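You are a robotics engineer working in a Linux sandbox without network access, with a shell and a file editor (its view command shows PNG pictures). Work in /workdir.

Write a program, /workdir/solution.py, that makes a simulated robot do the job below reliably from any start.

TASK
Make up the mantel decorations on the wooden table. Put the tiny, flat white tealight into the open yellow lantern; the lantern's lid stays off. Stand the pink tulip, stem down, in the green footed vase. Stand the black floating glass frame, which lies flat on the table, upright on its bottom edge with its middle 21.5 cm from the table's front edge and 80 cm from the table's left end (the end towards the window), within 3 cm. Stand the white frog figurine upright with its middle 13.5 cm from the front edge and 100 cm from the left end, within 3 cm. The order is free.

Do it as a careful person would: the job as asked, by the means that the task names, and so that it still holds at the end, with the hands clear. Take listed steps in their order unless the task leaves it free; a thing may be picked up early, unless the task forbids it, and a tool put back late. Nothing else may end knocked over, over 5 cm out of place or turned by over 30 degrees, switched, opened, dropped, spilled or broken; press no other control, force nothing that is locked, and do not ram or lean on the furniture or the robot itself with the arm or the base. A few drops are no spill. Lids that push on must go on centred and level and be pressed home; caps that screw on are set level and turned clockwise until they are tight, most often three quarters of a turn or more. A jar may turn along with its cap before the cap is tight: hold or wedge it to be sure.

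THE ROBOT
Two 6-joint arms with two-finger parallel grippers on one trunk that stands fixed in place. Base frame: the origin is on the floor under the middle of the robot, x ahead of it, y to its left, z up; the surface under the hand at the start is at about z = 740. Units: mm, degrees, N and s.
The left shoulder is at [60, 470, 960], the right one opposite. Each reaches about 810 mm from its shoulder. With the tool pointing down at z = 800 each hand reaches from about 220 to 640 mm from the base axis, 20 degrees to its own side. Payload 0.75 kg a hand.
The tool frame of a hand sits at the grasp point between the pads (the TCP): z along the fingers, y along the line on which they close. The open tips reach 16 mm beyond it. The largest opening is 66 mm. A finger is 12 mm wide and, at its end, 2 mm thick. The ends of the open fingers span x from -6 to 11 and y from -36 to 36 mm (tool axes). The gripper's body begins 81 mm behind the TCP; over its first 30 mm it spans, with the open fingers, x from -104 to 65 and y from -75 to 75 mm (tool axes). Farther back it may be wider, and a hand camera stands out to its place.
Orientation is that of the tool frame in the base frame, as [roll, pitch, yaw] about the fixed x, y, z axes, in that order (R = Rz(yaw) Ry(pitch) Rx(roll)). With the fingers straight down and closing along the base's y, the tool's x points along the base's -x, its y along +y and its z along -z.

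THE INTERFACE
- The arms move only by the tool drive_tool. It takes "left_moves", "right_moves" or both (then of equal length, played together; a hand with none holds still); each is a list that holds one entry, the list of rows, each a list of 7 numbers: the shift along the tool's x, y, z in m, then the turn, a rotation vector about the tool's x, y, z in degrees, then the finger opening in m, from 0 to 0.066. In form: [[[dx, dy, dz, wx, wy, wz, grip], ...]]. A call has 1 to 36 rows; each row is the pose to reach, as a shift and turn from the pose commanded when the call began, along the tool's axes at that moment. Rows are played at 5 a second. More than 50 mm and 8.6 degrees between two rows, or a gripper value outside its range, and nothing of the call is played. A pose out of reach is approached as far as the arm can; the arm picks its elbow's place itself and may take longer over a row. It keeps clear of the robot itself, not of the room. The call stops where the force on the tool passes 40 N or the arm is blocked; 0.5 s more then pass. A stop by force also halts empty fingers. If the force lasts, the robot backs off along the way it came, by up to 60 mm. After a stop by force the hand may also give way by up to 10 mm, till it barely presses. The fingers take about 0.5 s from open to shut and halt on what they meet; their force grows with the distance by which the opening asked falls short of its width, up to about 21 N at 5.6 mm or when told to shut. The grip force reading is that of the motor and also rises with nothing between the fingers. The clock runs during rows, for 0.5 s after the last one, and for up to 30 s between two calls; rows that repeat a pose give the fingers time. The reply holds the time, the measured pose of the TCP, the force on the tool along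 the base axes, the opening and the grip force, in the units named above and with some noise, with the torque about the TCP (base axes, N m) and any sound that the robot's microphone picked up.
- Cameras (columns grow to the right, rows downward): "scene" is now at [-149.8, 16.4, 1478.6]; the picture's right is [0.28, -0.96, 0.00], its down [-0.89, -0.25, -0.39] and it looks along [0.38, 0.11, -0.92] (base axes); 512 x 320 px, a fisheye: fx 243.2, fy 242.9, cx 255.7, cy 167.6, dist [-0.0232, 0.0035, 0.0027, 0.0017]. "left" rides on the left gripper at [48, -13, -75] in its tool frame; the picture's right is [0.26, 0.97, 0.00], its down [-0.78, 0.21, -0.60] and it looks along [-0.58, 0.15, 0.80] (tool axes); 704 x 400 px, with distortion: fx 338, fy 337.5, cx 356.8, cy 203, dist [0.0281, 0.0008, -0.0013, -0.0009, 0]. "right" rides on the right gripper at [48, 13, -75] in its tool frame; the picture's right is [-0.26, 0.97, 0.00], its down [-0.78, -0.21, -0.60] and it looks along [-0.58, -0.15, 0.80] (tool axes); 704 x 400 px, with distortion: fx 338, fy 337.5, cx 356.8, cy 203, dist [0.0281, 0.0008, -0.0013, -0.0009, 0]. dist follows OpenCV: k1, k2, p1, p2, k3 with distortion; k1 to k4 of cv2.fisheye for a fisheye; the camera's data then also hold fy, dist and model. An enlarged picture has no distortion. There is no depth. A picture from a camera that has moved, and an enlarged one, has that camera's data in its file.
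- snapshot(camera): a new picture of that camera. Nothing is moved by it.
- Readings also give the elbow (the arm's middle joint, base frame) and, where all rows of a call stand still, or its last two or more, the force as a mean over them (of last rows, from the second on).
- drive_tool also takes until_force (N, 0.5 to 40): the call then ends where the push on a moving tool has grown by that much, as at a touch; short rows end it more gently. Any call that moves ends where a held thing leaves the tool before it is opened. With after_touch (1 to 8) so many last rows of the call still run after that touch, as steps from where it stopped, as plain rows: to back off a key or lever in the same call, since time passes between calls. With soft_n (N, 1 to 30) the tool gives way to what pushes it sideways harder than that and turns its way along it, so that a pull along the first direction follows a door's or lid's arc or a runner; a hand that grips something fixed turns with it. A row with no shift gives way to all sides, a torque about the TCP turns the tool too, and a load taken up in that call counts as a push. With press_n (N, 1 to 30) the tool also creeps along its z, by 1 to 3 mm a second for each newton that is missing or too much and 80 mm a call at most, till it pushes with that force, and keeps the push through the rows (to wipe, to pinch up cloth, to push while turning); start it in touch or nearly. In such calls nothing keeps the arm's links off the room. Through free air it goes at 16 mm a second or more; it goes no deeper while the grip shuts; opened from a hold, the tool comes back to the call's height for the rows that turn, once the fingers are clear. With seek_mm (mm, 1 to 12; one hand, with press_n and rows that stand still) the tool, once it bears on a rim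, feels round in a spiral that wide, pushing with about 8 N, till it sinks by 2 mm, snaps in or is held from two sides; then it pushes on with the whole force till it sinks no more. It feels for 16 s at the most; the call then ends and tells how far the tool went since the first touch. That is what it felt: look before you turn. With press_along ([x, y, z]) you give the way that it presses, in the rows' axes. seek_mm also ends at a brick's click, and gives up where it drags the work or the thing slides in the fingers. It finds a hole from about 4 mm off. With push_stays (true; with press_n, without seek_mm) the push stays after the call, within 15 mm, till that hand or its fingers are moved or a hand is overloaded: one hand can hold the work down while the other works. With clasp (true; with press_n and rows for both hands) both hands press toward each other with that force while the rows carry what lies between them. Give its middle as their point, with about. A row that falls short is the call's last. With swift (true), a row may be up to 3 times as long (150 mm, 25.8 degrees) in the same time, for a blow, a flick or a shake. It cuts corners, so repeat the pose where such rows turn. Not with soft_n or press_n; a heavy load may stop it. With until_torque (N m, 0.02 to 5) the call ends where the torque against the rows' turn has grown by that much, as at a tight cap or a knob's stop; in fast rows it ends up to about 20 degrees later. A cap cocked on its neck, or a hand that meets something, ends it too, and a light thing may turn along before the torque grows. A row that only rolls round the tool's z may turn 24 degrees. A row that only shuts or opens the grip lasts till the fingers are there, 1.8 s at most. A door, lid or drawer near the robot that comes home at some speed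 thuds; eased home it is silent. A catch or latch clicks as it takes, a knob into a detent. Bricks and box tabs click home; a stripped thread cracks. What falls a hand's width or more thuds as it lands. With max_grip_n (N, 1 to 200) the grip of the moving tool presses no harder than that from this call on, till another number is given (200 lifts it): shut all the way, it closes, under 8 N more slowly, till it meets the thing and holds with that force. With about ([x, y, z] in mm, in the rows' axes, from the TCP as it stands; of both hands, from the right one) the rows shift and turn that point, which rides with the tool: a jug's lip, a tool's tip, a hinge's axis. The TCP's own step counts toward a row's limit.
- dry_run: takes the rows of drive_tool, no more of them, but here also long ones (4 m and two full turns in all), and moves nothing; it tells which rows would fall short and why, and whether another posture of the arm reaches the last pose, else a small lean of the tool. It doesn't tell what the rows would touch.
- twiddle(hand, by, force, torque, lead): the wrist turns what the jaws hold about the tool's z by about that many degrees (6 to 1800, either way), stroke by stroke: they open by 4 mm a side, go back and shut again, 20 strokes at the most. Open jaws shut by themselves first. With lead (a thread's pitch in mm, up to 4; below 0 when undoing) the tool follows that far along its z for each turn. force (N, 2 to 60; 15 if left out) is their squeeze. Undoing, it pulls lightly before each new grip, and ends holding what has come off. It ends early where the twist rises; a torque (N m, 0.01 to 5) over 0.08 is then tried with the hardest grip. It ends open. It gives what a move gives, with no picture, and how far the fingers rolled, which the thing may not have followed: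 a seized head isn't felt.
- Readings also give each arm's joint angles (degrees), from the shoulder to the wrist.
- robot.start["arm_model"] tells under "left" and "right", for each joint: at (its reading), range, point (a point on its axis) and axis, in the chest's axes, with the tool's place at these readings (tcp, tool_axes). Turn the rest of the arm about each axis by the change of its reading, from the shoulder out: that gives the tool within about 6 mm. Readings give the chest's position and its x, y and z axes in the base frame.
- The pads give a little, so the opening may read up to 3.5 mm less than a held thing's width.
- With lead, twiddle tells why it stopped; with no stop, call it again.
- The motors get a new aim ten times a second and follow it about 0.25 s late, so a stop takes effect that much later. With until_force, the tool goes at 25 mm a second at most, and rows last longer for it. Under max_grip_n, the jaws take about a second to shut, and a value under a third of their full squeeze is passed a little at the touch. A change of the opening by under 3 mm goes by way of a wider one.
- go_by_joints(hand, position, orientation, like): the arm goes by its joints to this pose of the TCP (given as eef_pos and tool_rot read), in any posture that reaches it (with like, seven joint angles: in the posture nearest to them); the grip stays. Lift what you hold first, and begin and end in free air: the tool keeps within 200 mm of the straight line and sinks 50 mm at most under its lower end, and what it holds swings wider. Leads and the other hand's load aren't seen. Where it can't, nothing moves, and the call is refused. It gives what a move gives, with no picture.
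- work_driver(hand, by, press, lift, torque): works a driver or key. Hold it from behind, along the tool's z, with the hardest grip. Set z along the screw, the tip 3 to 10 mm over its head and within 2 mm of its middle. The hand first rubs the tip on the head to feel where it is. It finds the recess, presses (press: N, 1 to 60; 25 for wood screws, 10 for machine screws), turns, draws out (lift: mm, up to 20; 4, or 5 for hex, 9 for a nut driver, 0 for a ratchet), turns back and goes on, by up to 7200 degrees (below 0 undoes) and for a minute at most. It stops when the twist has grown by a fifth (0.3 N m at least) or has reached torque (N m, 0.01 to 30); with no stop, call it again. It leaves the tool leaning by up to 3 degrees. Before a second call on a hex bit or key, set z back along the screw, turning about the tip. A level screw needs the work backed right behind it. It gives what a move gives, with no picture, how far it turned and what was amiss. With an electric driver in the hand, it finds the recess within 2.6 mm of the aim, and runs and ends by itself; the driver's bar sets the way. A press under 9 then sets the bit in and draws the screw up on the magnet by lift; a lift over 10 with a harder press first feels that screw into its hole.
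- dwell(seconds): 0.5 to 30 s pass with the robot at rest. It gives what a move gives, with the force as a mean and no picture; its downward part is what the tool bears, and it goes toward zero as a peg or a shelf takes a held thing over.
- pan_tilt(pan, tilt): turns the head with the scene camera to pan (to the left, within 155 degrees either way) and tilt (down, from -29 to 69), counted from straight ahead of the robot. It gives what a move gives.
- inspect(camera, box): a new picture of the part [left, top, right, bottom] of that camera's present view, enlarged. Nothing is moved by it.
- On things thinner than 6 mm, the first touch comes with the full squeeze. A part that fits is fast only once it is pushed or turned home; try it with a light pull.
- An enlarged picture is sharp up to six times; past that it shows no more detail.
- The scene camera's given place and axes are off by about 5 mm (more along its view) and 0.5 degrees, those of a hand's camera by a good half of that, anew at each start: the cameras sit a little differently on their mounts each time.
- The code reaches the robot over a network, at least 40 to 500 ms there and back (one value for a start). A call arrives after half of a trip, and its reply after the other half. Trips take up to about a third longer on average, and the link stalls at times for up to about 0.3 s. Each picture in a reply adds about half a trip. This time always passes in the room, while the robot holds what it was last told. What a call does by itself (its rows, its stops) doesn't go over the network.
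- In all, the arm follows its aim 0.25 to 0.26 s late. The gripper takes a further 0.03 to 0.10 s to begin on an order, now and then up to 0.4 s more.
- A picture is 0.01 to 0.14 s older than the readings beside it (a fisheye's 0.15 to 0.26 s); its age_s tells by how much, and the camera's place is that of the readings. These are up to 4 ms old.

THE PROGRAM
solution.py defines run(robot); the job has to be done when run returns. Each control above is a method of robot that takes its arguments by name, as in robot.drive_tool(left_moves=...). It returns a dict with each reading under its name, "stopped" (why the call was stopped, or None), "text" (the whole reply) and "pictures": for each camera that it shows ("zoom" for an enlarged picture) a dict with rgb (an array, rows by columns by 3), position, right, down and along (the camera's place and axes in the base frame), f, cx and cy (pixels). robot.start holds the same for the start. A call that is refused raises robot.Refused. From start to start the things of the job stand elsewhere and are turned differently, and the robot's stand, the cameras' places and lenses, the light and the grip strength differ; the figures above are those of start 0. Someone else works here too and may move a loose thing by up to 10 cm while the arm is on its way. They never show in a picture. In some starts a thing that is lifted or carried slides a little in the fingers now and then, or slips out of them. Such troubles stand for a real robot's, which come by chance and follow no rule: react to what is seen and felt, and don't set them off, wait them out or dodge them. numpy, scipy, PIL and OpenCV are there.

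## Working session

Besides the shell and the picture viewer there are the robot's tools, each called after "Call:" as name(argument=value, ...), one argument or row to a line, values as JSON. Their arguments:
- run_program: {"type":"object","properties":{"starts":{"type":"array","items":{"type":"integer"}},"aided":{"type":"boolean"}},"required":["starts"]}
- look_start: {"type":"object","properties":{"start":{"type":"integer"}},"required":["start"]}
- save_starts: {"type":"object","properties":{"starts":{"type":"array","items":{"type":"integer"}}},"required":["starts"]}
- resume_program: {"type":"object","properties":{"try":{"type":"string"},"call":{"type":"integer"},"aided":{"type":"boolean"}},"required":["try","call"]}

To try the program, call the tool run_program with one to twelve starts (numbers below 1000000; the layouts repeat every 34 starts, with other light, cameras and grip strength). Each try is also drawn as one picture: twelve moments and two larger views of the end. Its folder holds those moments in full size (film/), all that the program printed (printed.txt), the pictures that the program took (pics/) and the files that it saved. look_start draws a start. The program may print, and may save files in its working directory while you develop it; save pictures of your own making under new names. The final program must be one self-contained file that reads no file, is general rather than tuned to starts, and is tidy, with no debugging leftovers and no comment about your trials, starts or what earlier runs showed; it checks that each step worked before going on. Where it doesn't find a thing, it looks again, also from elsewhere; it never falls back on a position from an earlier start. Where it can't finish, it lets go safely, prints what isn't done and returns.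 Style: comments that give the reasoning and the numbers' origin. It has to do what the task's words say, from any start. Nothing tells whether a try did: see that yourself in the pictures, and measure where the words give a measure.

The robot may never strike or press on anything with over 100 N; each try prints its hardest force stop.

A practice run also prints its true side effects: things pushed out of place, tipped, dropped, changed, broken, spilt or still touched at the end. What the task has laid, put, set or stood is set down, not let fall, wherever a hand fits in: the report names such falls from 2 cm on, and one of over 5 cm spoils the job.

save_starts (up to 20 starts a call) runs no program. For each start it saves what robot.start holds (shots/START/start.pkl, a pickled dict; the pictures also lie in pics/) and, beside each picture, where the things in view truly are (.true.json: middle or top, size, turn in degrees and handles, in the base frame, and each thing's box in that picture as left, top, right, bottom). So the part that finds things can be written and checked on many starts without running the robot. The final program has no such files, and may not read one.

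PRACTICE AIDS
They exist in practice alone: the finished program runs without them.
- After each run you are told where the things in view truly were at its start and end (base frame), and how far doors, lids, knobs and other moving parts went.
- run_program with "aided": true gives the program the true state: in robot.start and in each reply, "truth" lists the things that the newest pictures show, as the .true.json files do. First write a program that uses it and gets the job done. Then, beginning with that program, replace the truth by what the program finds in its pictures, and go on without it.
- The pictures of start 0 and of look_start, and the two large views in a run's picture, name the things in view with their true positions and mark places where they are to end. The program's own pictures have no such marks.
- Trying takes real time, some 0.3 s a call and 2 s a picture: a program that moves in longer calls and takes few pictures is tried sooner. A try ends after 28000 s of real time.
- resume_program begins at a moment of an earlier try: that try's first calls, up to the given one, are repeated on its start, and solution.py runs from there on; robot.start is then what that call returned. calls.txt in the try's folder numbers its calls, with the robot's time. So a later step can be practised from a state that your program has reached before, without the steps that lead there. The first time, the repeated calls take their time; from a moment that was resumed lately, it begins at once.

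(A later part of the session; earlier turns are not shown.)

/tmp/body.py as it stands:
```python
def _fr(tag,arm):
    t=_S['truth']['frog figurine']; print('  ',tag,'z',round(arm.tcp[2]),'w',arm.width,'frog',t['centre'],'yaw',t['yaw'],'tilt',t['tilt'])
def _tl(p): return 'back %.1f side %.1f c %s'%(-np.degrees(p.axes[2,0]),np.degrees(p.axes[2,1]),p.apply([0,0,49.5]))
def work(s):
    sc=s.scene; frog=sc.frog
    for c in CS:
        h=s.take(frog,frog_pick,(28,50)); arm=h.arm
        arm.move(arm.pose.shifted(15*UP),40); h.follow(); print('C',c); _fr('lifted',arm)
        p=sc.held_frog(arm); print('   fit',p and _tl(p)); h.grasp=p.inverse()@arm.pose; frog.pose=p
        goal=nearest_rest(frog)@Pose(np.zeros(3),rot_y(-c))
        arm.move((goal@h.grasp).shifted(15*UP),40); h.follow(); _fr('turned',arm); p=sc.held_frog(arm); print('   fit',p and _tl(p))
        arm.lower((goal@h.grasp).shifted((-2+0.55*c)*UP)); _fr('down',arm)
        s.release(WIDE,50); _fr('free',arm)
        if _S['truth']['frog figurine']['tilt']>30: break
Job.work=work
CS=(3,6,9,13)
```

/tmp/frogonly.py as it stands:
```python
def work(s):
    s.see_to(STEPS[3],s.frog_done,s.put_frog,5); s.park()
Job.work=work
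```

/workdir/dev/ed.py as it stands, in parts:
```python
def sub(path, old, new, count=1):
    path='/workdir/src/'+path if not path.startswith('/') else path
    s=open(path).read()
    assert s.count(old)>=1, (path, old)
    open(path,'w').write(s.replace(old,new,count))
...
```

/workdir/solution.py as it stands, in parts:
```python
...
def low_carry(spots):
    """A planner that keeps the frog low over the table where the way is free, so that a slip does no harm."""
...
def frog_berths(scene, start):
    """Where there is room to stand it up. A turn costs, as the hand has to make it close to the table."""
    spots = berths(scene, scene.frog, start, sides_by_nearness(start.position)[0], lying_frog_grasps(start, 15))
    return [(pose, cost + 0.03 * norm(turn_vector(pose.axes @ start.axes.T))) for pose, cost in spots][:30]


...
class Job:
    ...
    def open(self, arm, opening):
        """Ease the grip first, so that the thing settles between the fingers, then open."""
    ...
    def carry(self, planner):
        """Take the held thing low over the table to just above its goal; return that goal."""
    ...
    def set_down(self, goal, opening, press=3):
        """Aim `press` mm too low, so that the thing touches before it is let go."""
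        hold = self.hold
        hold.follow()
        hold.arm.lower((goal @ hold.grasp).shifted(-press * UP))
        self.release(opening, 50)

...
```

```bash
cd /workdir && cat src/f_job.py; cat dev/wrap.py
```

```text
# --------------------------------------------------------------------- job

# The tealight comes before the tall tulip, and the frame lies on the frog's place.
STEPS = ("the tealight into the lantern", "the tulip into the vase", "the frame upright at its place",
         "the frog at its place")


def get_ready(robot):
    """Park the arms, then calibrate them and the cameras on the table's grain."""
    arms = {side: Arm(robot, side) for side in MIRROR}
    for arm in arms.values():
        arm.anchor()
        arm.follow(joint_line(arm.q, PARK))
    eyes = Eyes(robot, arms)
    eyes.survey()
    for side, arm in arms.items():
        matched = 0
        for tcp, lean, spin in SIGHTS[side]:
            arm.follow(joint_line(arm.q, inverse(side, np.array(tcp, float), turn(lean) @ rot_z(spin) @ DOWN, arm.q)))
            matched += eyes.sight(arm, eyes.hand(arm))
        arm.follow(joint_line(arm.q, PARK))
        if matched < 3:   # fewer do not tell six zero errors from the camera's mounting
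            raise Trouble(f"the {side} hand camera could not be calibrated")
    if eyes.calibrate() > 3:
        raise Trouble("the cameras do not agree about the table")
    return eyes


class Hold:
    """A thing in a hand."""

    def __init__(self, scene, arm, thing, opening):
        self.scene, self.arm, self.thing, self.opening = scene, arm, thing, opening
        self.width, self.source = arm.width, thing.pose
        self.grasp = thing.pose.inverse() @ arm.pose
        thing.resting, arm.trail = False, [arm.q]

    def mover(self, spared=()):
        return Mover(self.scene, self.arm.side, self.width + 6, spared, self.thing, self.grasp)

    @property
    def lost(self):
        return self.arm.width < self.width / 2 - 1

    def follow(self):
        """Check that the thing is still there, and bring its pose up to date."""
        if self.lost:
            raise Trouble(f"the {self.thing.name} has slipped out of the fingers")
        self.thing.pose = self.arm.pose @ self.grasp.inverse()


class Job:
    """The four steps, each with its check, and the moves they are made of."""

    def __init__(self, eyes):
        self.arms, self.scene = eyes.arms, Scene(eyes)
        self.hold = None
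        self.worked = False   # whether a hand was at work in this round
        self.finished = set()

    # Moving

    def leave(self, arm, mover):
        """Get out into open air."""
        if mover.gaps(arm.q)[1] < 30:
            arm.follow(mover.best_out(arm.q).path, 80)

    def go(self, arm, mover, goal):
        """Through open air to some joint angles."""
        self.leave(arm, mover)
        arm.follow(mover.route(arm.q, goal), 120 if self.hold else 150)
        if np.abs(arm.q - goal).max() > 10:   # rows are tool poses: the wrist may have gone the other way round
            arm.anchor(goal)
        if np.abs(arm.q - goal).max() > 10:
            raise Trouble(f"the {arm.side} arm did not take the planned posture")

    def park(self, but=None):
        for arm in self.arms.values():
            if arm is not but and np.abs(arm.q - PARK).max() > 6:
                self.go(arm, Mover(self.scene, arm.side, arm.width), PARK)

    def come_in(self, arm, mover, way, target, halt, look):
        """Go along a way to its pose, with a look at its start and `halt` steps before its end.

        The way moves along with the target. Returns False where a look calls for a new plan:
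        the target was moved, or something else has come too near.
        """
        planned, known, here = target.pose, set(self.scene.known()), len(way.path) - 1
        aim = np.zeros(3) if target.shape is TULIP else planned.local(way.pose.position)   # the tulip may roll
        for stop in sorted({min(halt, here), 0} - {here} | {0}, reverse=True):
            if not look() or not known <= set(self.scene.known()):
                return False
            change = (Pose(target.pose.apply(aim), turn_on_table(target.shape, planned, target.pose))
                      @ Pose(-planned.apply(aim)))
            poses = [change @ Pose(*forward(arm.side, q)) for q in way.path[here::-1]]
            ahead = mover.trace(arm.q, poses)
            if ahead is None or ahead[1] < min(way.gap, 8) - 3 or norm(poses[0].position - arm.tcp) > 12:
                return False
            last = max(stop, 1)   # the last step may end in a touch, and is not learnt from
            arm.follow(mover.trace(arm.q, poses[:max(here - last, 0) + 1])[0], 70)
            arm.move(poses[max(here - last, 0)], 40, within=1.2)
            here = stop
        arm.move(poses[-1], 30, learn=False)
        return True

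    # Finding

    def find(self, *things):
        """Make sure of some things' places: by a close look, a look over the table, then from above."""
        scene = self.scene
        for thing in things:
            if thing.pose is not None:
                scene.look_round(thing.pose.position, radius=1)
        if all(thing.pose is not None and thing.seen for thing in things):
            return
        self.park()
        scene.look_everywhere()
        for thing in things:
            spots = [scene.on_table(150, from_left) for from_left in range(250, 1500, 200)]
            if thing.pose is not None:
                spots = [thing.pose.position] + sorted(spots, key=lambda spot: norm(spot - thing.pose.position))
            for spot in spots:
                look = None if thing.seen else self.look_down(spot)
                for other in scene.things if look else ():
                    if other is thing or other.pose is None:
                        scene.update(other, [look])
            if not thing.seen:
                raise Trouble(f"the {thing.name} is not to be seen")

    def post(self, side, eye, point):
        """Put a hand camera at `eye`, facing a point; return its arm, or None if it cannot get there."""
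        arm, way = self.arms[side], viewpoint(self.scene, side, eye, point)
        if way is None:
            return None
        self.go(arm, Mover(self.scene, side, WIDE), way.path[-1])
        arm.set_grip(WIDE)
        return arm

    def look_down(self, point):
        """A hand camera's look from 15 cm above the lantern's height; None if no hand gets there."""
        for side in sides_by_nearness(point):
            self.park(but=self.arms[side])
            arm = self.post(side, at_height(point, TABLE_Z + LANTERN.height + 150), point)
            if arm is not None:
                return self.scene.by_hand(arm)
        return None

    def watch_vase(self):
        """Post the far hand high on its own side, where it looks across the head's line of sight."""
        side = sides_by_nearness(self.scene.vase.pose.position)[1]
        watcher = self.post(side, shoulder(side) + [420, 150 * MIRROR[side], 200],
                            self.scene.vase.pose.position + UP * 300)
        if watcher is None:
            raise Trouble("no hand can watch the vase")
        return watcher

    # Taking and letting go

    def take(self, thing, planner, widths, *others):
        """Take a thing up, with a grip of a width within `widths`; `others` are needed for its plan."""
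        scene = self.scene
        stance = thing.pose and nearest_rest(thing).axes[2]
        for _ in range(5):
            self.find(thing, *others)
            if stance is not None and thing is not scene.tulip and angle_between(stance, thing.pose.axes[2]) > 45:
                raise Trouble(f"the {thing.name} has tipped over")
            pick = planner(scene)
            arm, mover = self.arms[pick.side], Mover(scene, pick.side, pick.opening, [thing])
            self.park(but=arm)
            self.go(arm, Mover(scene, pick.side, max(arm.width, pick.opening)), pick.way.path[-1])
            arm.set_grip(pick.opening)

            def look():
                scene.look_round(arm.tcp, arm)
                return thing.pose is not None

            if self.come_in(arm, mover, pick.way, thing, 3, look):
                break
        else:
            raise Trouble(f"the {thing.name} could not be approached")
        if not widths[0] <= arm.set_grip(0) <= widths[1]:
            width = arm.width
            self.open(arm, pick.opening)
            raise Trouble(f"the fingers closed to {width:.0f} mm: that is not the {thing.name}")
        self.hold = Hold(scene, arm, thing, pick.opening)
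        return self.hold

    def open(self, arm, opening):
        """Ease the grip first, so that the thing settles between the fingers, then open."""
        if arm.grip == 0:
            arm.set_grip(arm.width + 5)
            arm.rest()
        for _ in range(3):
            if arm.set_grip(max(opening, arm.grip)) > opening - 4:
                return
        raise Trouble(f"the {arm.side} fingers do not open")

    def release(self, opening, back, resting=True):
        """Let the held thing go and draw the fingers back along themselves."""
        hold, self.hold = self.hold, None
        hold.thing.pose, hold.thing.resting = hold.arm.pose @ hold.grasp.inverse(), resting
        if resting:
            hold.thing.pose = nearest_rest(hold.thing)
        pose = hold.arm.pose
        hold.arm.relax()
        self.open(hold.arm, opening)
        hold.arm.move(backed_off(pose, back), 40, learn=False)

    def bring(self, vessel, planner, halt, look, spared=()):
        """Bring the held thing into a vessel, with new plans while the looks call for them."""
        hold = self.hold
        for _ in range(5):
            if vessel.pose is None:
                self.scene.look_everywhere()
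            way = vessel.pose and planner(self.scene, hold.arm.side, hold.grasp)
            if way is None:
                break
            self.go(hold.arm, hold.mover(), way.path[-1])
            if self.come_in(hold.arm, hold.mover(spared), way, vessel, halt, look):
                hold.follow()
                return way
        raise Trouble(f"the {hold.thing.name} could not be brought to the {vessel.name}")

    def hover(self, spots):
        """Take the held thing through open air to just above the best of some spots; return that spot."""
        hold, arm = self.hold, self.hold.arm
        way = laying(self.scene, hold.thing, arm.side, hold.grasp, hold.opening, spots)
        if way is None:
            raise Trouble(f"there is no room to set the {hold.thing.name} down")
        self.go(arm, hold.mover(), way.path[-1])
        hold.follow()
        arm.follow(way.path[:0:-1], 70)
        arm.move(Pose(*forward(arm.side, way.path[1])), 40, within=1.5)
        return way.pose @ hold.grasp.inverse()

    def carry(self, planner):
        """Take the held thing low over the table to just above its goal; return that goal."""
        hold, arm = self.hold, self.hold.arm
        carry = planner(self.scene, arm.side, hold.grasp, arm.q, hold.source)
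        if carry is None:
            raise Trouble(f"the way for the {hold.thing.name} is blocked")
        arm.follow(carry.path, 60)
        return carry.goal

    def set_down(self, goal, opening, press=3):
        """Aim `press` mm too low, so that the thing touches before it is let go."""
        hold = self.hold
        hold.follow()
        hold.arm.lower((goal @ hold.grasp).shifted(-press * UP))
        self.release(opening, 50)

    def recover(self):
        """After trouble: put back what is still held, the way it came, and get the hands clear."""
        hold = self.hold
        if hold is not None:
            hold.arm.rest()
            try:
                if not hold.lost:
                    hold.arm.follow(hold.arm.trail[::-1], 80, learn=False)
            finally:
                self.release(hold.opening, STEP)
        self.park()
        self.scene.look_everywhere()

    # The steps

    def put_tealight(self):
        scene = self.scene
        hold = self.take(scene.tealight, tealight_pick, (32, 42), scene.lantern)
        arm = hold.arm

        def look():
            hold.follow()
            scene.look_round(arm.tcp, arm, radius=150)
            return scene.lantern.pose is not None

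        way = self.bring(scene.lantern, tealight_drop, 3, look)
        self.hold, scene.tealight.pose = None, scene.lantern.pose
        self.open(arm, hold.width + 5)
        arm.follow(way.path[1:], 70)

    def tealight_done(self):
        scene = self.scene
        if scene.tealight.resting and scene.tealight.pose is not None:
            return False
        self.find(scene.lantern)
        look = self.look_down(scene.lantern.pose.position)
        done = look is not None and scene.tealight_in_lantern(look)
        scene.tealight.resting, scene.tealight.pose = not done, scene.lantern.pose if done else None
        return done

    def look_at_tulip(self, watcher):
        """Measure the held tulip and what is under it; False if it hangs otherwise than was planned."""
        scene, hold = self.scene, self.hold
        hold.follow()
        scene.look_round(hold.arm.tcp, radius=150)
        seen = scene.held_tulip(watcher)
        if seen is None:
            raise Trouble("the tulip is not seen in the fingers")
        # The neck leaves 22 mm round the stem, and half of that may be used up.
        if norm(seen.apply(STEM_END) - scene.tulip.pose.apply(STEM_END)) > 11:
            scene.tulip.pose, hold.grasp = seen, seen.inverse() @ hold.arm.pose
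            return False
        return scene.vase.pose is not None

    def put_tulip(self):
        """Where the hand has no room at the bloom, the tulip is first laid aside by its stem."""
        scene = self.scene
        self.find(scene.tulip, scene.vase)
        if cramped(scene, tulip_pick):
            with suppress(NoRoom):
                hold = self.take(scene.tulip, stem_pick, (0, 8), scene.vase)
                # The tips stay off the table as they open.
                self.set_down(self.hover(tulip_berths(scene, hold.source)), hold.opening, press=-4)
                self.park()
        self.take(scene.tulip, tulip_pick, (10, 36), scene.vase)
        over_rim = int((VASE.height - VASE_FLOOR) / STEP) + 2
        watcher = self.watch_vase()
        self.bring(scene.vase, tulip_insertion, over_rim, lambda: self.look_at_tulip(watcher), [scene.vase])
        self.release(WIDE, 70, resting=False)

    def tulip_done(self):
        scene = self.scene
        if scene.tulip.resting and scene.tulip.pose is not None:
            return False
        self.park(but=self.arms[sides_by_nearness(scene.vase.pose.position)[1]])
        self.find(scene.vase)
        done = scene.tulip_in_vase(self.watch_vase())
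        scene.tulip.resting, scene.tulip.pose = not done, scene.tulip.pose if done else None
        return done

    def stands_at(self, thing, place, upright):
        """Within 18 mm: that leaves 12 of the task's 30 for the errors of the table's edges and the fit."""
        self.park()
        self.find(thing)
        return thing.pose.axes[2, upright] > 0.9 and norm((thing.pose.position - self.scene.on_table(*place))[:2]) < 18

    def put_frame(self):
        self.take(self.scene.frame, frame_pick, (12, 23))
        self.set_down(self.carry(frame_carry), WIDE)

    def frame_done(self):
        return self.stands_at(self.scene.frame, FRAME_PLACE, 1)

    def look_at_frog(self):
        """Measure the held frog if it can be seen; return by how many degrees it has turned in the fingers."""
        hold, frog = self.hold, self.scene.frog
        hold.follow()
        before = frog.pose
        frog.pose = self.scene.held_frog(hold.arm) or before
        hold.grasp = frog.pose.inverse() @ hold.arm.pose
        return norm(turn_vector(frog.pose.axes @ before.axes.T))

    def put_frog(self):
        """A frog that has tipped over is stood up on the way, after a pull to where there is room for that."""
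        scene, frog = self.scene, self.scene.frog
        if not stands(frog.pose) and cramped(scene, frog_raising_pick):
            with suppress(NoRoom):
                hold = self.take(frog, frog_leg_pick, (9, 30))
                self.set_down(self.carry(low_carry(frog_berths(scene, hold.source))), hold.opening)
                self.park()
        if stands(frog.pose):
            self.take(frog, frog_pick, (28, 50))
            goal = self.carry(low_carry(frog_spots(scene)[::2]))
        else:
            arm = self.take(frog, frog_raising_pick, (28, 50)).arm
            arm.move(backed_off(arm.pose, STEP), 40)
            self.look_at_frog()   # it rolls as the fingers close
            goal = self.hover(frog_spots(scene))
        if self.look_at_frog() > 12:   # more is not made good so close to the table
            goal = self.hover(frog_spots(scene))
            self.look_at_frog()
        self.hold.arm.move(goal.shifted(10 * UP) @ self.hold.grasp, 40)
        self.set_down(goal, WIDE)

    def frog_done(self):
        return self.stands_at(self.scene.frog, FROG_PLACE, 2)

    def work(self):
        """Go over the steps until one round finds them all done."""
        steps = [(self.tealight_done, self.put_tealight), (self.tulip_done, self.put_tulip),
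                 (self.frame_done, self.put_frame), (self.frog_done, self.put_frog)]
        self.scene.look_everywhere()
        for tries in (3, 2, 1, 0):
            self.worked = False
            for name, step in zip(STEPS, steps):
                self.see_to(name, *step, tries)
            if not self.worked:
                break
        self.park()

    def see_to(self, name, done, do, tries):
        """Do a step until its check passes, that many times at the most."""
        self.finished.discard(name)
        for attempt in range(tries + 1):
            try:
                if done():
                    self.finished.add(name)
                    return
                if attempt < tries:
                    self.worked = True
                    do()
            except Trouble as trouble:
                print(f"Putting {name}: {trouble}.")
                self.worked = True
                self.recover()


def run(robot):
    job = None
    try:
        job = Job(get_ready(robot))
        job.work()
    except (Trouble, robot.Refused) as trouble:
        print(f"Stopping: {trouble}.")
    left = [name for name in STEPS if job is None or name not in job.finished]
    print("Not done: putting " + "; ".join(left) + "." if left else "All four decorations are in place.")


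# ===== development wrapper
import time as _time, pickle as _pk, traceback as _tb
np.set_printoptions(linewidth=200,suppress=True,precision=1)
_S={'truth':{}, 't':0, 'n':0, 'calls':0, 'ind':0}
_LOG=open('log.txt','w')
_NAMES={'tealight':'tealight','lantern':'ceramic lantern','vase':'footed vase','tulip':'silk tulip','frame':'floating frame','frog':'frog figurine'}
class _Proxy:
    def __init__(s,r): s._r=r
    def __getattr__(s,k):
        v=getattr(s._r,k)
        if k in('start','Refused'): return v
        def f(**kw):
            o=v(**kw); _S['t']=o.get('time',_S['t']); _S['calls']+=1
            if o.get('stopped'): _log('STOPPED',k,o['stopped'])
            for line in o.get('text','').split('\n'):
                if any(w in line.lower() for w in('sound','thud','heard','click')): _log('SOUND',line[:150])
            for t in o.get('truth') or []:
                if t['name']=='floating frame' and t['centre'][0]>575 and t['centre'][2]==854 and t['yaw']==78: continue
                old=_S['truth'].get(t['name']); _S['truth'][t['name']]=t
                if old and t['name'] in _NAMES.values() and 'centre' in t and (norm(np.subtract(old['centre'],t['centre']))>2.5 or abs(old['tilt']-t['tilt'])>2) and not (_S.get('job') and _S['job'].hold and _NAMES[_S['job'].hold.thing.name]==t['name']):
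                    _log('   truth',t['name'],old['centre'],'->',t['centre'],'yaw',t['yaw'],'tilt',t['tilt'])
            return o
        return f
def _log(*a): print('%5.0f #%d'%(_S['t'],_S['calls']),' '*_S['ind'],*a,flush=True,file=_LOG)
def _mid(th):
    if th.name=='frog': return th.pose.apply([0,0,49.5])
    if th.name=='tulip': return th.pose.apply([-105,-1,0])
    return th.pose.position
def _err(th):
    t=_S['truth'].get(_NAMES.get(th.name))
    if th.pose is None: return 'NONE'
    return _mid(th)[:2]-t['centre'][:2] if t else _mid(th)[:2]
def _patch():
    def trace(cls,name,fmt=lambda r:r,args=lambda *a:''):
        f=getattr(cls,name) if isinstance(cls,type) else globals()[name]
        def g(*a,**k):
            t0=_time.time(); _S['ind']+=1
            try: r=f(*a,**k)
            except Trouble as e: _S['ind']-=1; _log(name,'TROUBLE',e); raise
            _S['ind']-=1; _log(name,args(*a),'->',fmt(r),'(%.0fs)'%(_time.time()-t0)); return r
        if isinstance(cls,type): setattr(cls,name,g)
        else: globals()[name]=g
    way=lambda w: w and 'gap %.0f tilt %.0f n%d q%s'%(w.gap,angle_between(w.pose.axes[:,2],-UP),len(w.path),np.round(w.path[0]).astype(int).tolist())
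    for n in('tealight_done','tulip_done','frame_done','frog_done','put_tealight','put_tulip','put_frame','put_frog','recover','set_down','look_at_tulip','look_at_frog'): trace(Job,n)
    trace(Job,'come_in',args=lambda s,a,m,w,t,*r:f'{t.name} {way(w)} miss {a.tcp-w.pose.position} F {a.force}')
    trace(Job,'take',lambda h:f'{h.arm.side} w {h.width:.1f} grasp {h.grasp.position}')
    trace(Job,'release'); trace(Job,'look_down',lambda r:r is not None)
    trace(Scene,'held_tulip',lambda p:p and f'mid {p.apply([-105,-1,0])} tilt {angle_between(p.axes[:,0],UP):.0f}',lambda s,l:f'was {_mid(s.tulip)} true {[_S["truth"].get("silk tulip",{}).get(k) for k in ("centre","tilt")]}')
    trace(Scene,'held_frog',lambda p:p and 'back %.1f side %.1f c %s'%(-np.degrees(p.axes[2,0]),np.degrees(p.axes[2,1]),p.apply([0,0,49.5])),lambda s,l:f'true {[_S["truth"].get("frog figurine",{}).get(k) for k in ("centre","tilt")]}')
    up=Scene.update; pend=[]
    def update(s,th,looks):
        before=th.pose; up(s,th,looks); e=_err(th)
        moved=0 if before is None or th.pose is None else norm(th.pose.position-before.position)
        if th.name!='lid' and (isinstance(e,str) or (_S['truth'] and norm(e-_S.setdefault('e'+th.name,e))>3.5) or moved>4 or before is None) or th.name=='lid' and moved>6: _log('   upd',th.name,'seen' if th.seen else 'hidden','err' if _S['truth'] else 'at',e,'moved %.0f'%moved,'' if th.pose is None else 'yaw %.0f'%heading(th.pose.axes[:,0]))
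    Scene.update=update
    lk=Scene._look
    def look(s,cam,view,parts):
        _S['n']+=1
        d=dict(view.__dict__); d['rgb']=cv2.imencode('.png',view.rgb)[1]
        _pk.dump(dict(cam=cam,view=d,parts=parts,wood=s.wood.get(cam),truth=dict(_S['truth']),things={t.name:(t.pose and tuple(t.pose),t.resting) for t in s.things},table=tuple(s.table) if hasattr(s,'table') else None,arms={k:(a.q,a.width) for k,a in s.arms.items()},cal=(s.eyes.error,{k:(a.zero,a.mount,a.drift,a.grip) for k,a in s.arms.items()}),woods=s.wood),open('look_%04d.pkl'%_S['calls'],'wb'))
        return lk(s,cam,view,parts)
    Scene._look=look
    fo=Arm.follow
    def follow(a,path,*r,**k):
        fo(a,path,*r,**k); e=a.q-path[-1]
        if abs(e).max()>2.5 or norm(a.force)>26: _log('   follow miss',a.side,e,'F',a.force,'q',np.round(a.q))
        h=_S.get('job') and _S['job'].hold
        if h and h.arm is a:
            t=_S['truth'].get(_NAMES[h.thing.name])
            if t:
                l=a.pose.local(t['centre']); o=_S.get('held')
                if o is None or o[0] is not h or norm(l-o[1])>3: _log('   held',h.thing.name,'in tool',l,'tilt',t['tilt'],'w',a.width,'z',round(a.tcp[2])); _S['held']=(h,l)
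    Arm.follow=follow
    ca=Eyes.calibrate
    def cal(s):
        r=ca(s); _log('calib rms %.2f n%d'%(r,len(s.sightings)),s.error,[(a.zero,a.mount[:3]) for a in s.arms.values()]); return r
    Eyes.calibrate=cal
    ji=Job.__init__
    def jinit(s,e): ji(s,e); _S['job']=s
    Job.__init__=jinit
    si=Scene.__init__
    def init(s,e):
        si(s,e); t=_S['truth'].get('framing table'); _log('table',s.table.position[:2],'%.2f'%heading(s.table.axes[:,0]),'true',t and np.array(t['top'][:2])+[-320,900])
    Scene.__init__=init
_run=run
def run(robot):
    _patch(); t0=_time.time()
    try: _run(_Proxy(robot))
    except Exception: print(_tb.format_exc())
    _log('real %.0f'%(_time.time()-t0)); _LOG.close()
```

```bash
cd /workdir && python dev/resume.py 022_start116 198 /tmp/frogonly.py && python -m py_compile solution.py && echo ok
```

```text
ok
```

Call:
resume_program(
  try="022_start116",
  call=198,
  aided=true,
)

```text
start 116: the program ran to its end; ended at 646 s after 101 calls; force stops 1, the hardest at 44 N; side effects: none; picture: runs/029_start116/film.png
truly, at the start (base frame, mm): tealight middle [286.0, 186.0, 748.0], turned 56.0 degrees; ceramic lantern middle [451.0, 139.0, 848.0], turned 69.0 degrees; silk tulip middle [416.0, 259.0, 751.0], turned -90.0 degrees; footed vase middle [305.0, 417.0, 828.0], turned 95.0 degrees; floating frame middle [404.0, -180.0, 755.0], turned 90.0 degrees; framing table top [575.0, -150.0, 740.0], turned -90.0 degrees; frog figurine middle [413.0, -470.0, 790.0], turned -90.0 degrees; glazed poppy photo middle [403.0, -180.0, 756.0], turned 90.0 degrees; floating frame pane middle [403.0, -180.0, 754.0], turned 90.0 degrees
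truly, at the end (base frame, mm): ceramic lantern middle [451.0, 139.0, 848.0], turned 69.0 degrees; silk tulip middle [300.0, 432.0, 892.0], turned -153.0 degrees; footed vase middle [305.0, 417.0, 828.0], turned 95.0 degrees; floating frame middle [470.0, -51.0, 854.0], turned 88.0 degrees; frog figurine middle [376.0, -249.0, 790.0], turned -61.0 degrees
truly, parts that move: right framing table drawer slides from 0 (shut) to 685 (open) mm: 0 at the start, 0 to 0 on the way, 0 at the end
Putting the frog at its place: the right arm was stopped: stopped in row 5 (right hand): the force on the tool passed its limit at 44 N (the readings are from after the stop); the commanded pose is now the measured one.
Not done: putting the tealight into the lantern; the tulip into the vase; the frame upright at its place.
```

```bash
cd /workdir && cat runs/029_start116/log.txt
```

```text
  446 #3  table [246.  751.3] 0.70 true None
  446 #4  frog_done  -> False (3s)
  476 #19    come_in frog gap 17 tilt 0 n10 q[5, 32, 96, 0, 52, -104] miss [-1.9 -0.2  0.7] F [ 6.  -0.2  6.2] -> True (20s)
  478 #20   take  -> right w 21.5 grasp [-25.7  48.6  11.7] (35s)
  486 #21      held frog in tool [ 37.5 -32.9  38. ] tilt 89 w 15.9 z 815
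  488 #22    STOPPED drive_tool stopped in row 5 (right hand): the force on the tool passed its limit at 44 N (the readings are from after the stop); the commanded pose is now the measured one
  489 #23   set_down TROUBLE the right arm was stopped: stopped in row 5 (right hand): the force on the tool passed its limit at 44 N (the readings are from after the stop); the commanded pose is now the measured one
  489 #23  put_frog TROUBLE the right arm was stopped: stopped in row 5 (right hand): the force on the tool passed its limit at 44 N (the readings are from after the stop); the commanded pose is now the measured one
  494 #25      follow miss right [ 0.1 -2.5  0.1  0.1  1.1 -0.1] F [-12.   -0.5  29.8] q [   5.   29.   96.    0.   53. -105.]
  494 #25      held frog in tool [ 37.2 -29.7  45.4] tilt 94 w 16.1 z 818
  497 #27       truth frog figurine [548.0, -453.0, 773.0] -> [548.0, -457.0, 772.0] yaw -69.0 tilt 92
  502 #30   release  -> None (9s)
  510 #42      upd frog seen err [3.8 6.8] moved 34 yaw 98
  510 #42  recover  -> None (44s)
  510 #43  frog_done  -> False (4s)
  548 #56    come_in frog gap 18 tilt 0 n10 q[6, 31, 97, 0, 52, -106] miss [-0.7  1.3 -0.8] F [-1.6 -0.1  5. ] -> True (18s)
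  550 #57   take  -> right w 21.4 grasp [-24.2  48.6  10.6] (34s)
  558 #58      held frog in tool [ 38.1 -33.8  38.8] tilt 98 w 16.9 z 813
  560 #59       held frog in tool [ 45.3 -33.7  20.1] tilt 96 w 16.5 z 798
  564 #62        truth frog figurine [450.0, -411.0, 779.0] -> [474.0, -431.0, 772.0] yaw -31.0 tilt 90
  569 #65    release  -> None (10s)
  569 #65   set_down  -> None (15s)
  576 #67       upd frog seen err [5.9 5.2] moved 43 yaw 135
  600 #80    come_in frog gap 18 tilt 30 n13 q[19, 47, 80, -19, 78, -32] miss [ 0.1 -2.7 -1.7] F [5.2 2.5 4.9] -> True (28s)
  603 #81       truth frog figurine [474.0, -431.0, 772.0] -> [469.0, -434.0, 773.0] yaw -34.0 tilt 90
  603 #81   take  -> right w 36.1 grasp [ 5.6 14.3 78.1] (40s)
  604 #82      held frog in tool [39.5 -9.  12.9] tilt 91 w 36.1 z 776
  604 #84    held_frog true [[471.0, -427.0, 785.0], 91] -> back 57.1 side 4.2 c [ 482.1 -426.   773.8] (6s)
  604 #84   look_at_frog  -> 5.685695918648903 (6s)
  618 #86      held frog in tool [ 33.3 -13.6   5.5] tilt 1 w 36.1 z 870
  623 #90    held_frog true [[375.0, -250.0, 809.0], 1] -> None (2s)
  623 #90   look_at_frog  -> 0.0 (2s)
  636 #98    release  -> None (12s)
  636 #98   set_down  -> None (18s)
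  636 #98  put_frog  -> None (164s)
  645 #101      upd frog seen err [5.7 6.5] moved 15 yaw 31
  645 #101  frog_done  -> True (12s)
  645 #101  real 284
```

View /workdir/runs/029_start116/film.png

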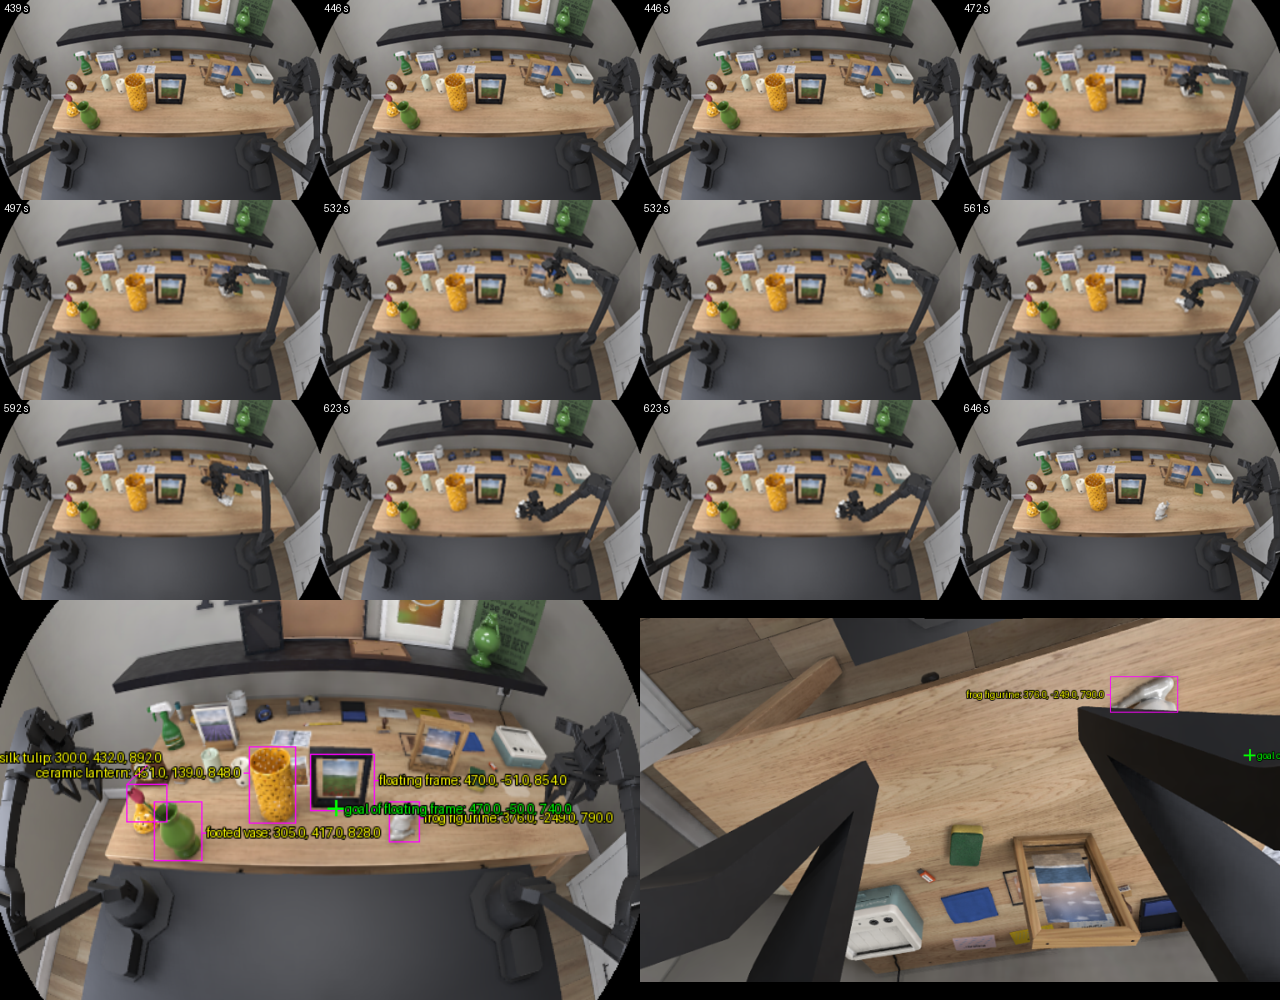

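```bash
cd /workdir && cat dev/ed.py && python - <<'E'
exec(open('dev/ed.py').read())
sub(F,"""                self.set_down(self.carry(low_carry(frog_berths(scene, hold.source))), hold.opening)
""","""                # It swings about the leg, so that its body is on the table before the hand is down.
                self.set_down(self.carry(low_carry(frog_berths(scene, hold.source))), hold.opening, press=-9)
""")
E
python dev/resume.py 022_start114 215 /tmp/frogonly.py && python -m py_compile solution.py && echo ok
```

```text
def sub(path, old, new, count=1):
    path='/workdir/src/'+path if not path.startswith('/') else path
    s=open(path).read()
    assert s.count(old)>=1, (path, old)
    open(path,'w').write(s.replace(old,new,count))
def between(path, start, end, new):
    path='/workdir/src/'+path if not path.startswith('/') else path
    s=open(path).read(); a=s.index(start); b=s.index(end,a) if end else len(s)
    open(path,'w').write(s[:a]+new+s[b:])
A,B,C,D,E,F='a_core.py','b_shapes.py','c_seeing.py','d_room.py','e_plans.py','f_job.py'
ok
```

Call:
resume_program(
  try="022_start114",
  call=215,
  aided=true,
)

```text
start 114: the program ran to its end; ended at 1048 s after 289 calls; force stops 1, the hardest at 40 N; side effects: white frog tipped; picture: runs/030_start114/film.png
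truly, at the start (base frame, mm): tealight middle [375.0, 281.0, 748.0], turned -158.0 degrees; ceramic lantern middle [479.0, 219.0, 848.0], turned -88.0 degrees; silk tulip middle [416.0, 359.0, 751.0], turned -90.0 degrees; footed vase middle [373.0, 510.0, 828.0], turned 14.0 degrees; floating frame middle [404.0, -80.0, 755.0], turned 90.0 degrees; framing table top [575.0, -50.0, 740.0], turned -90.0 degrees; frog figurine middle [439.0, -291.0, 790.0], turned -90.0 degrees; top rail middle [630.0, -300.0, 957.0], turned 78.0 degrees
truly, at the end (base frame, mm): ceramic lantern middle [479.0, 219.0, 848.0], turned -88.0 degrees; silk tulip middle [365.0, 532.0, 898.0], turned -142.0 degrees; footed vase middle [373.0, 510.0, 828.0], turned 14.0 degrees; floating frame middle [467.0, 48.0, 854.0], turned 90.0 degrees; framing table top [575.0, -50.0, 740.0], turned -90.0 degrees; frog figurine middle [280.0, -90.0, 776.0], turned 57.0 degrees
truly, parts that move: right framing table drawer slides from 0 (shut) to 685 (open) mm: 0 at the start, 0 to 0 on the way, 0 at the end
Putting the frog at its place: the right arm was stopped: stopped in row 3 (right hand): the force on the tool passed its limit at 40 N (the readings are from after the stop); the commanded pose is now the measured one.
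Putting the frog at its place: the right arm was stopped: stopped in row 1 (right hand): the held thing left the tool; the commanded pose is now the measured one.
Putting the frog at its place: the right arm was stopped: stopped in row 8 (right hand): the held thing left the tool; the commanded pose is now the measured one.
Not done: putting the tealight into the lantern; the tulip into the vase; the frame upright at its place; the frog at its place.
```

```bash
cd /workdir && cat runs/030_start114/log.txt
```

```text
  481 #3  table [243.  848.1] 0.70 true [255. 850.]
  481 #4      upd frog seen err [-0.4  3.1] moved 13 yaw -119
  481 #4  frog_done  -> False (3s)
  515 #22        truth frog figurine [467.0, -140.0, 773.0] -> [466.0, -143.0, 773.0] yaw -74.0 tilt 97
  515 #22    come_in frog gap 18 tilt 0 n12 q[46, 44, 74, 0, 62, -59] miss [-0.3 -2.2 -1.1] F [1.1 3.2 4.9] -> True (35s)
  517 #23       truth frog figurine [466.0, -143.0, 773.0] -> [467.0, -150.0, 772.0] yaw -80.0 tilt 92
  517 #23   take  -> right w 20.5 grasp [-22.   44.7  11.4] (51s)
  523 #24      held frog in tool [ 58.1 -32.5  24. ] tilt 93 w 19.8 z 803
  527 #27        truth frog figurine [422.0, -197.0, 776.0] -> [422.0, -198.0, 772.0] yaw -78.0 tilt 90
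  532 #30    release  -> None (7s)
  532 #30   set_down  -> None (8s)
  538 #32       upd frog seen err [0.1 4.2] moved 30 yaw 88
  565 #49    come_in frog gap 18 tilt 15 n6 q[35, 51, 66, 6, 76, 21] miss [ 1.2 -1.1 -1. ] F [5.8 3.8 5.9] -> True (24s)
  567 #50   take  -> right w 36.2 grasp [ 6.1 14.4 80.1] (35s)
  568 #51      held frog in tool [ 32.  -20.9   1.7] tilt 89 w 35.8 z 779
  568 #53    held_frog true [[428.0, -201.0, 786.0], 89] -> back 56.6 side -6.7 c [ 461.9 -207.3  733.7] (5s)
  568 #53   look_at_frog  -> 14.980889693106795 (5s)
  591 #56      held frog in tool [ 34.6 -12.5  -5.4] tilt 8 w 33.9 z 840
  593 #57      held frog in tool [ 33.9 -12.3 -11.7] tilt 0 w 33.8 z 819
  597 #60      follow miss right [ 0.  -1.1 -0.3  0.  -0.9  0.1] F [ 4.8 10.  29.6] q [ 29.  36. 142. -38. -73.  -2.]
  597 #61    held_frog true [[349.0, -202.0, 790.0], 0] -> None (3s)
  597 #61   look_at_frog  -> 0.0 (3s)
  600 #62   STOPPED drive_tool stopped in row 3 (right hand): the force on the tool passed its limit at 40 N (the readings are from after the stop); the commanded pose is now the measured one
  601 #63  put_frog TROUBLE the right arm was stopped: stopped in row 3 (right hand): the force on the tool passed its limit at 40 N (the readings are from after the stop); the commanded pose is now the measured one
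  628 #68      follow miss right [-0.3  1.1  0.5 -0.4  2.6 -0.6] F [13.8  5.5 20.1] q [35. 53. 67.  6. 78. 20.]
  628 #68      held frog in tool [ 39.9 -14.9 -10.4] tilt 86 w 31.0 z 756
  631 #70       truth frog figurine [408.0, -206.0, 779.0] -> [413.0, -216.0, 772.0] yaw -72.0 tilt 90
  635 #73   release  -> None (6s)
  644 #85      upd frog seen err [-0.1  3.1] moved 18 yaw 100
  644 #85  recover  -> None (68s)
  644 #86  frog_done  -> False (4s)
  682 #104    come_in frog gap 18 tilt 15 n6 q[35, 48, 73, 4, 73, 14] miss [ 1.8 -0.2 -1.8] F [-4.6 -3.2  3.8] -> True (24s)
  684 #105   take  -> right w 35.5 grasp [ 5.2 15.5 80.8] (33s)
  686 #106      held frog in tool [ 33.3 -20.8   2.2] tilt 88 w 35.5 z 780
  686 #108    held_frog true [[419.0, -216.0, 786.0], 88] -> None (5s)
  686 #108   look_at_frog  -> 0.0 (5s)
  698 #110      held frog in tool [ 29.8 -17.5  -2.1] tilt 6 w 35.5 z 871
  703 #114    held_frog true [[386.0, -160.0, 810.0], 7] -> back -6.2 side 3.2 c [ 390.3 -153.2  806.4] (2s)
  703 #114   look_at_frog  -> 3.648547667963342 (2s)
  712 #119        truth frog figurine [386.0, -160.0, 793.0] -> [390.0, -153.0, 791.0] yaw -33.0 tilt 8
  715 #121        truth frog figurine [390.0, -153.0, 791.0] -> [434.0, -92.0, 772.0] yaw -15.0 tilt 89
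  717 #122    release  -> None (8s)
  717 #122   set_down  -> None (12s)
  717 #122  put_frog  -> None (78s)
  726 #125      upd frog seen err [0.3 3.7] moved 42 yaw 160
  726 #125  frog_done  -> False (14s)
  758 #138    come_in frog gap 18 tilt 0 n9 q[48, 37, 85, 0, 57, 63] miss [-0.5 -2.2 -2.1] F [3.1 5.  5.1] -> True (20s)
  759 #139   take  -> right w 21.6 grasp [-24.7  46.9  11.1] (41s)
  767 #140      held frog in tool [-41.7  33.8  27.6] tilt 91 w 21.3 z 811
  771 #143        truth frog figurine [360.0, -111.0, 778.0] -> [361.0, -110.0, 772.0] yaw 15.0 tilt 90
  777 #146    release  -> None (8s)
  777 #146   set_down  -> None (10s)
  782 #148       upd frog seen err [1.9 2.2] moved 31 yaw -169
  806 #162    come_in frog gap 18 tilt 30 n6 q[62, 56, 62, -20, 85, -37] miss [ 1.1 -2.4 -1.6] F [1.3 2.7 4.2] -> True (25s)
  807 #163       truth frog figurine [361.0, -110.0, 772.0] -> [363.0, -118.0, 774.0] yaw 15.0 tilt 85
  807 #163   take  -> right w 34.9 grasp [ 5.3 13.3 77.8] (37s)
  809 #164      held frog in tool [ 37.2 -13.1  10.3] tilt 85 w 34.9 z 776
  809 #166    held_frog true [[361.0, -111.0, 787.0], 85] -> None (6s)
  809 #166   look_at_frog  -> 0.0 (6s)
  814 #167      held frog in tool [38.6 -0.1 61.6] tilt 24 w 0.0 z 824
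  816 #168   STOPPED drive_tool stopped in row 1 (right hand): the held thing left the tool; the commanded pose is now the measured one
  817 #169  put_frog TROUBLE the right arm was stopped: stopped in row 1 (right hand): the held thing left the tool; the commanded pose is now the measured one
  824 #174       truth frog figurine [353.0, -131.0, 790.0] -> [375.0, -76.0, 772.0] yaw -4.0 tilt 90
  825 #175       follow miss right [ 0.1  0.   0.1  0.4 -0.2  0.1] F [-12.  -25.5   0.8] q [ 64.  52.  54. -19.  97. -40.]
  825 #175   release  -> None (10s)
  832 #186      upd frog seen err [0.7 3.3] moved 49 yaw 162
  832 #186  recover  -> None (41s)
  832 #187  frog_done  -> False (6s)
  856 #189       follow miss right [-0.   0.7 -0.7 -0.4  0.6 -0.3] F [-15.7 -25.5  -6.6] q [ 59.  52.  25. -11. 114. -46.]
  857 #192    come_in frog gap 15 tilt 15 n14 q[59, 57, 56, -10, 79, -40] miss [  0.2   3.4 205.5] F [-13.3 -23.3  -6.7] -> False (5s)
  864 #194       follow miss right [-0.  -0.2  0.2  0.2 -0.5 -0. ] F [18.8 33.4  7.1] q [ 59.  50.  32. -10. 109. -45.]
  872 #199        follow miss right [-0.1  0.   0.1 -0.2 -0.2 -0. ] F [-15.5 -25.2   0.2] q [ 59.  53.  53. -10.  85. -41.]
  879 #204    come_in frog gap 16 tilt 15 n13 q[59, 57, 55, -10, 79, -40] miss [ 1.2 -0.6  0.1] F [4.1 7.2 4.8] -> True (23s)
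  881 #205       truth frog figurine [375.0, -76.0, 772.0] -> [381.0, -81.0, 772.0] yaw 3.0 tilt 92
  881 #205   take  -> right w 38.7 grasp [ 5.9 13.3 79.4] (57s)
  882 #206      held frog in tool [ 36.5 -11.6  17.8] tilt 85 w 39.1 z 782
  882 #208    held_frog true [[381.0, -74.0, 775.0], 85] -> back 57.0 side 0.8 c [407.2 -74.8 727.7] (5s)
  882 #208   look_at_frog  -> 19.583999376636747 (5s)
  902 #211      held frog in tool [ 27.8 -15.5  16.2] tilt 11 w 37.9 z 888
  904 #213    held_frog true [[342.0, -169.0, 826.0], 12] -> back -11.1 side 30.9 c [ 355.5 -164.2  804.9] (3s)
  904 #213   look_at_frog  -> 34.63899169311953 (3s)
  914 #218    held_frog true [[369.0, -160.0, 821.0], 30] -> back -1.5 side -1.1 c [ 389.9 -154.7  808. ] (3s)
  914 #218   look_at_frog  -> 3.5030711861672397 (3s)
  918 #220       held frog in tool [ 29.8 -14.2  11.8] tilt 28 w 37.9 z 832
  926 #225        truth frog figurine [373.0, -157.0, 810.0] -> [412.0, -85.0, 772.0] yaw -3.0 tilt 90
  928 #226    release  -> None (9s)
  928 #226   set_down  -> None (14s)
  928 #226  put_frog  -> None (134s)
  937 #229      upd frog seen err [0.9 3.5] moved 34 yaw 168
  937 #229  frog_done  -> False (15s)
  966 #241    come_in frog gap 18 tilt 0 n5 q[49, 35, 90, 0, 55, 51] miss [-1.8 -1.2 -0.2] F [0.6 0.5 4.7] -> True (15s)
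  967 #242   take  -> right w 21.4 grasp [-25.1  48.7  11.6] (33s)
  976 #243      held frog in tool [-41.9  33.5  29.3] tilt 91 w 21.1 z 813
  980 #246        truth frog figurine [349.0, -113.0, 776.0] -> [349.0, -111.0, 772.0] yaw 28.0 tilt 90
  986 #249    release  -> None (8s)
  986 #249   set_down  -> None (10s)
  991 #251       upd frog seen err [2.7 1.9] moved 31 yaw -156
 1014 #265    come_in frog gap 18 tilt 30 n6 q[65, 50, 75, -24, 76, -43] miss [ 0.1 -0.3 -2.6] F [1.1 4.6 5.4] -> True (24s)
 1016 #266       truth frog figurine [349.0, -111.0, 772.0] -> [351.0, -117.0, 773.0] yaw 28.0 tilt 88
 1016 #266   take  -> right w 34.7 grasp [ 8.2 14.7 77.9] (35s)
 1018 #267      held frog in tool [ 36.8 -11.8   7.4] tilt 88 w 34.7 z 772
 1018 #269    held_frog true [[346.0, -110.0, 784.0], 88] -> None (5s)
 1018 #269   look_at_frog  -> 0.0 (5s)
 1022 #270   STOPPED drive_tool stopped in row 8 (right hand): the held thing left the tool; the commanded pose is now the measured one
 1023 #271  put_frog TROUBLE the right arm was stopped: stopped in row 8 (right hand): the held thing left the tool; the commanded pose is now the measured one
 1027 #274       truth frog figurine [342.0, -126.0, 790.0] -> [329.0, -114.0, 789.0] yaw 20.0 tilt 42
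 1030 #276       truth frog figurine [330.0, -114.0, 789.0] -> [280.0, -90.0, 776.0] yaw 57.0 tilt 98
 1032 #277   release  -> None (7s)
 1038 #288      upd frog seen err [6.6 4.6] moved 84 yaw 36
 1038 #288  recover  -> None (38s)
 1038 #289      upd frog seen err [5.9 5. ] moved 1 yaw 37
 1038 #289  frog_done  -> False (5s)
 1038 #289  real 805
```

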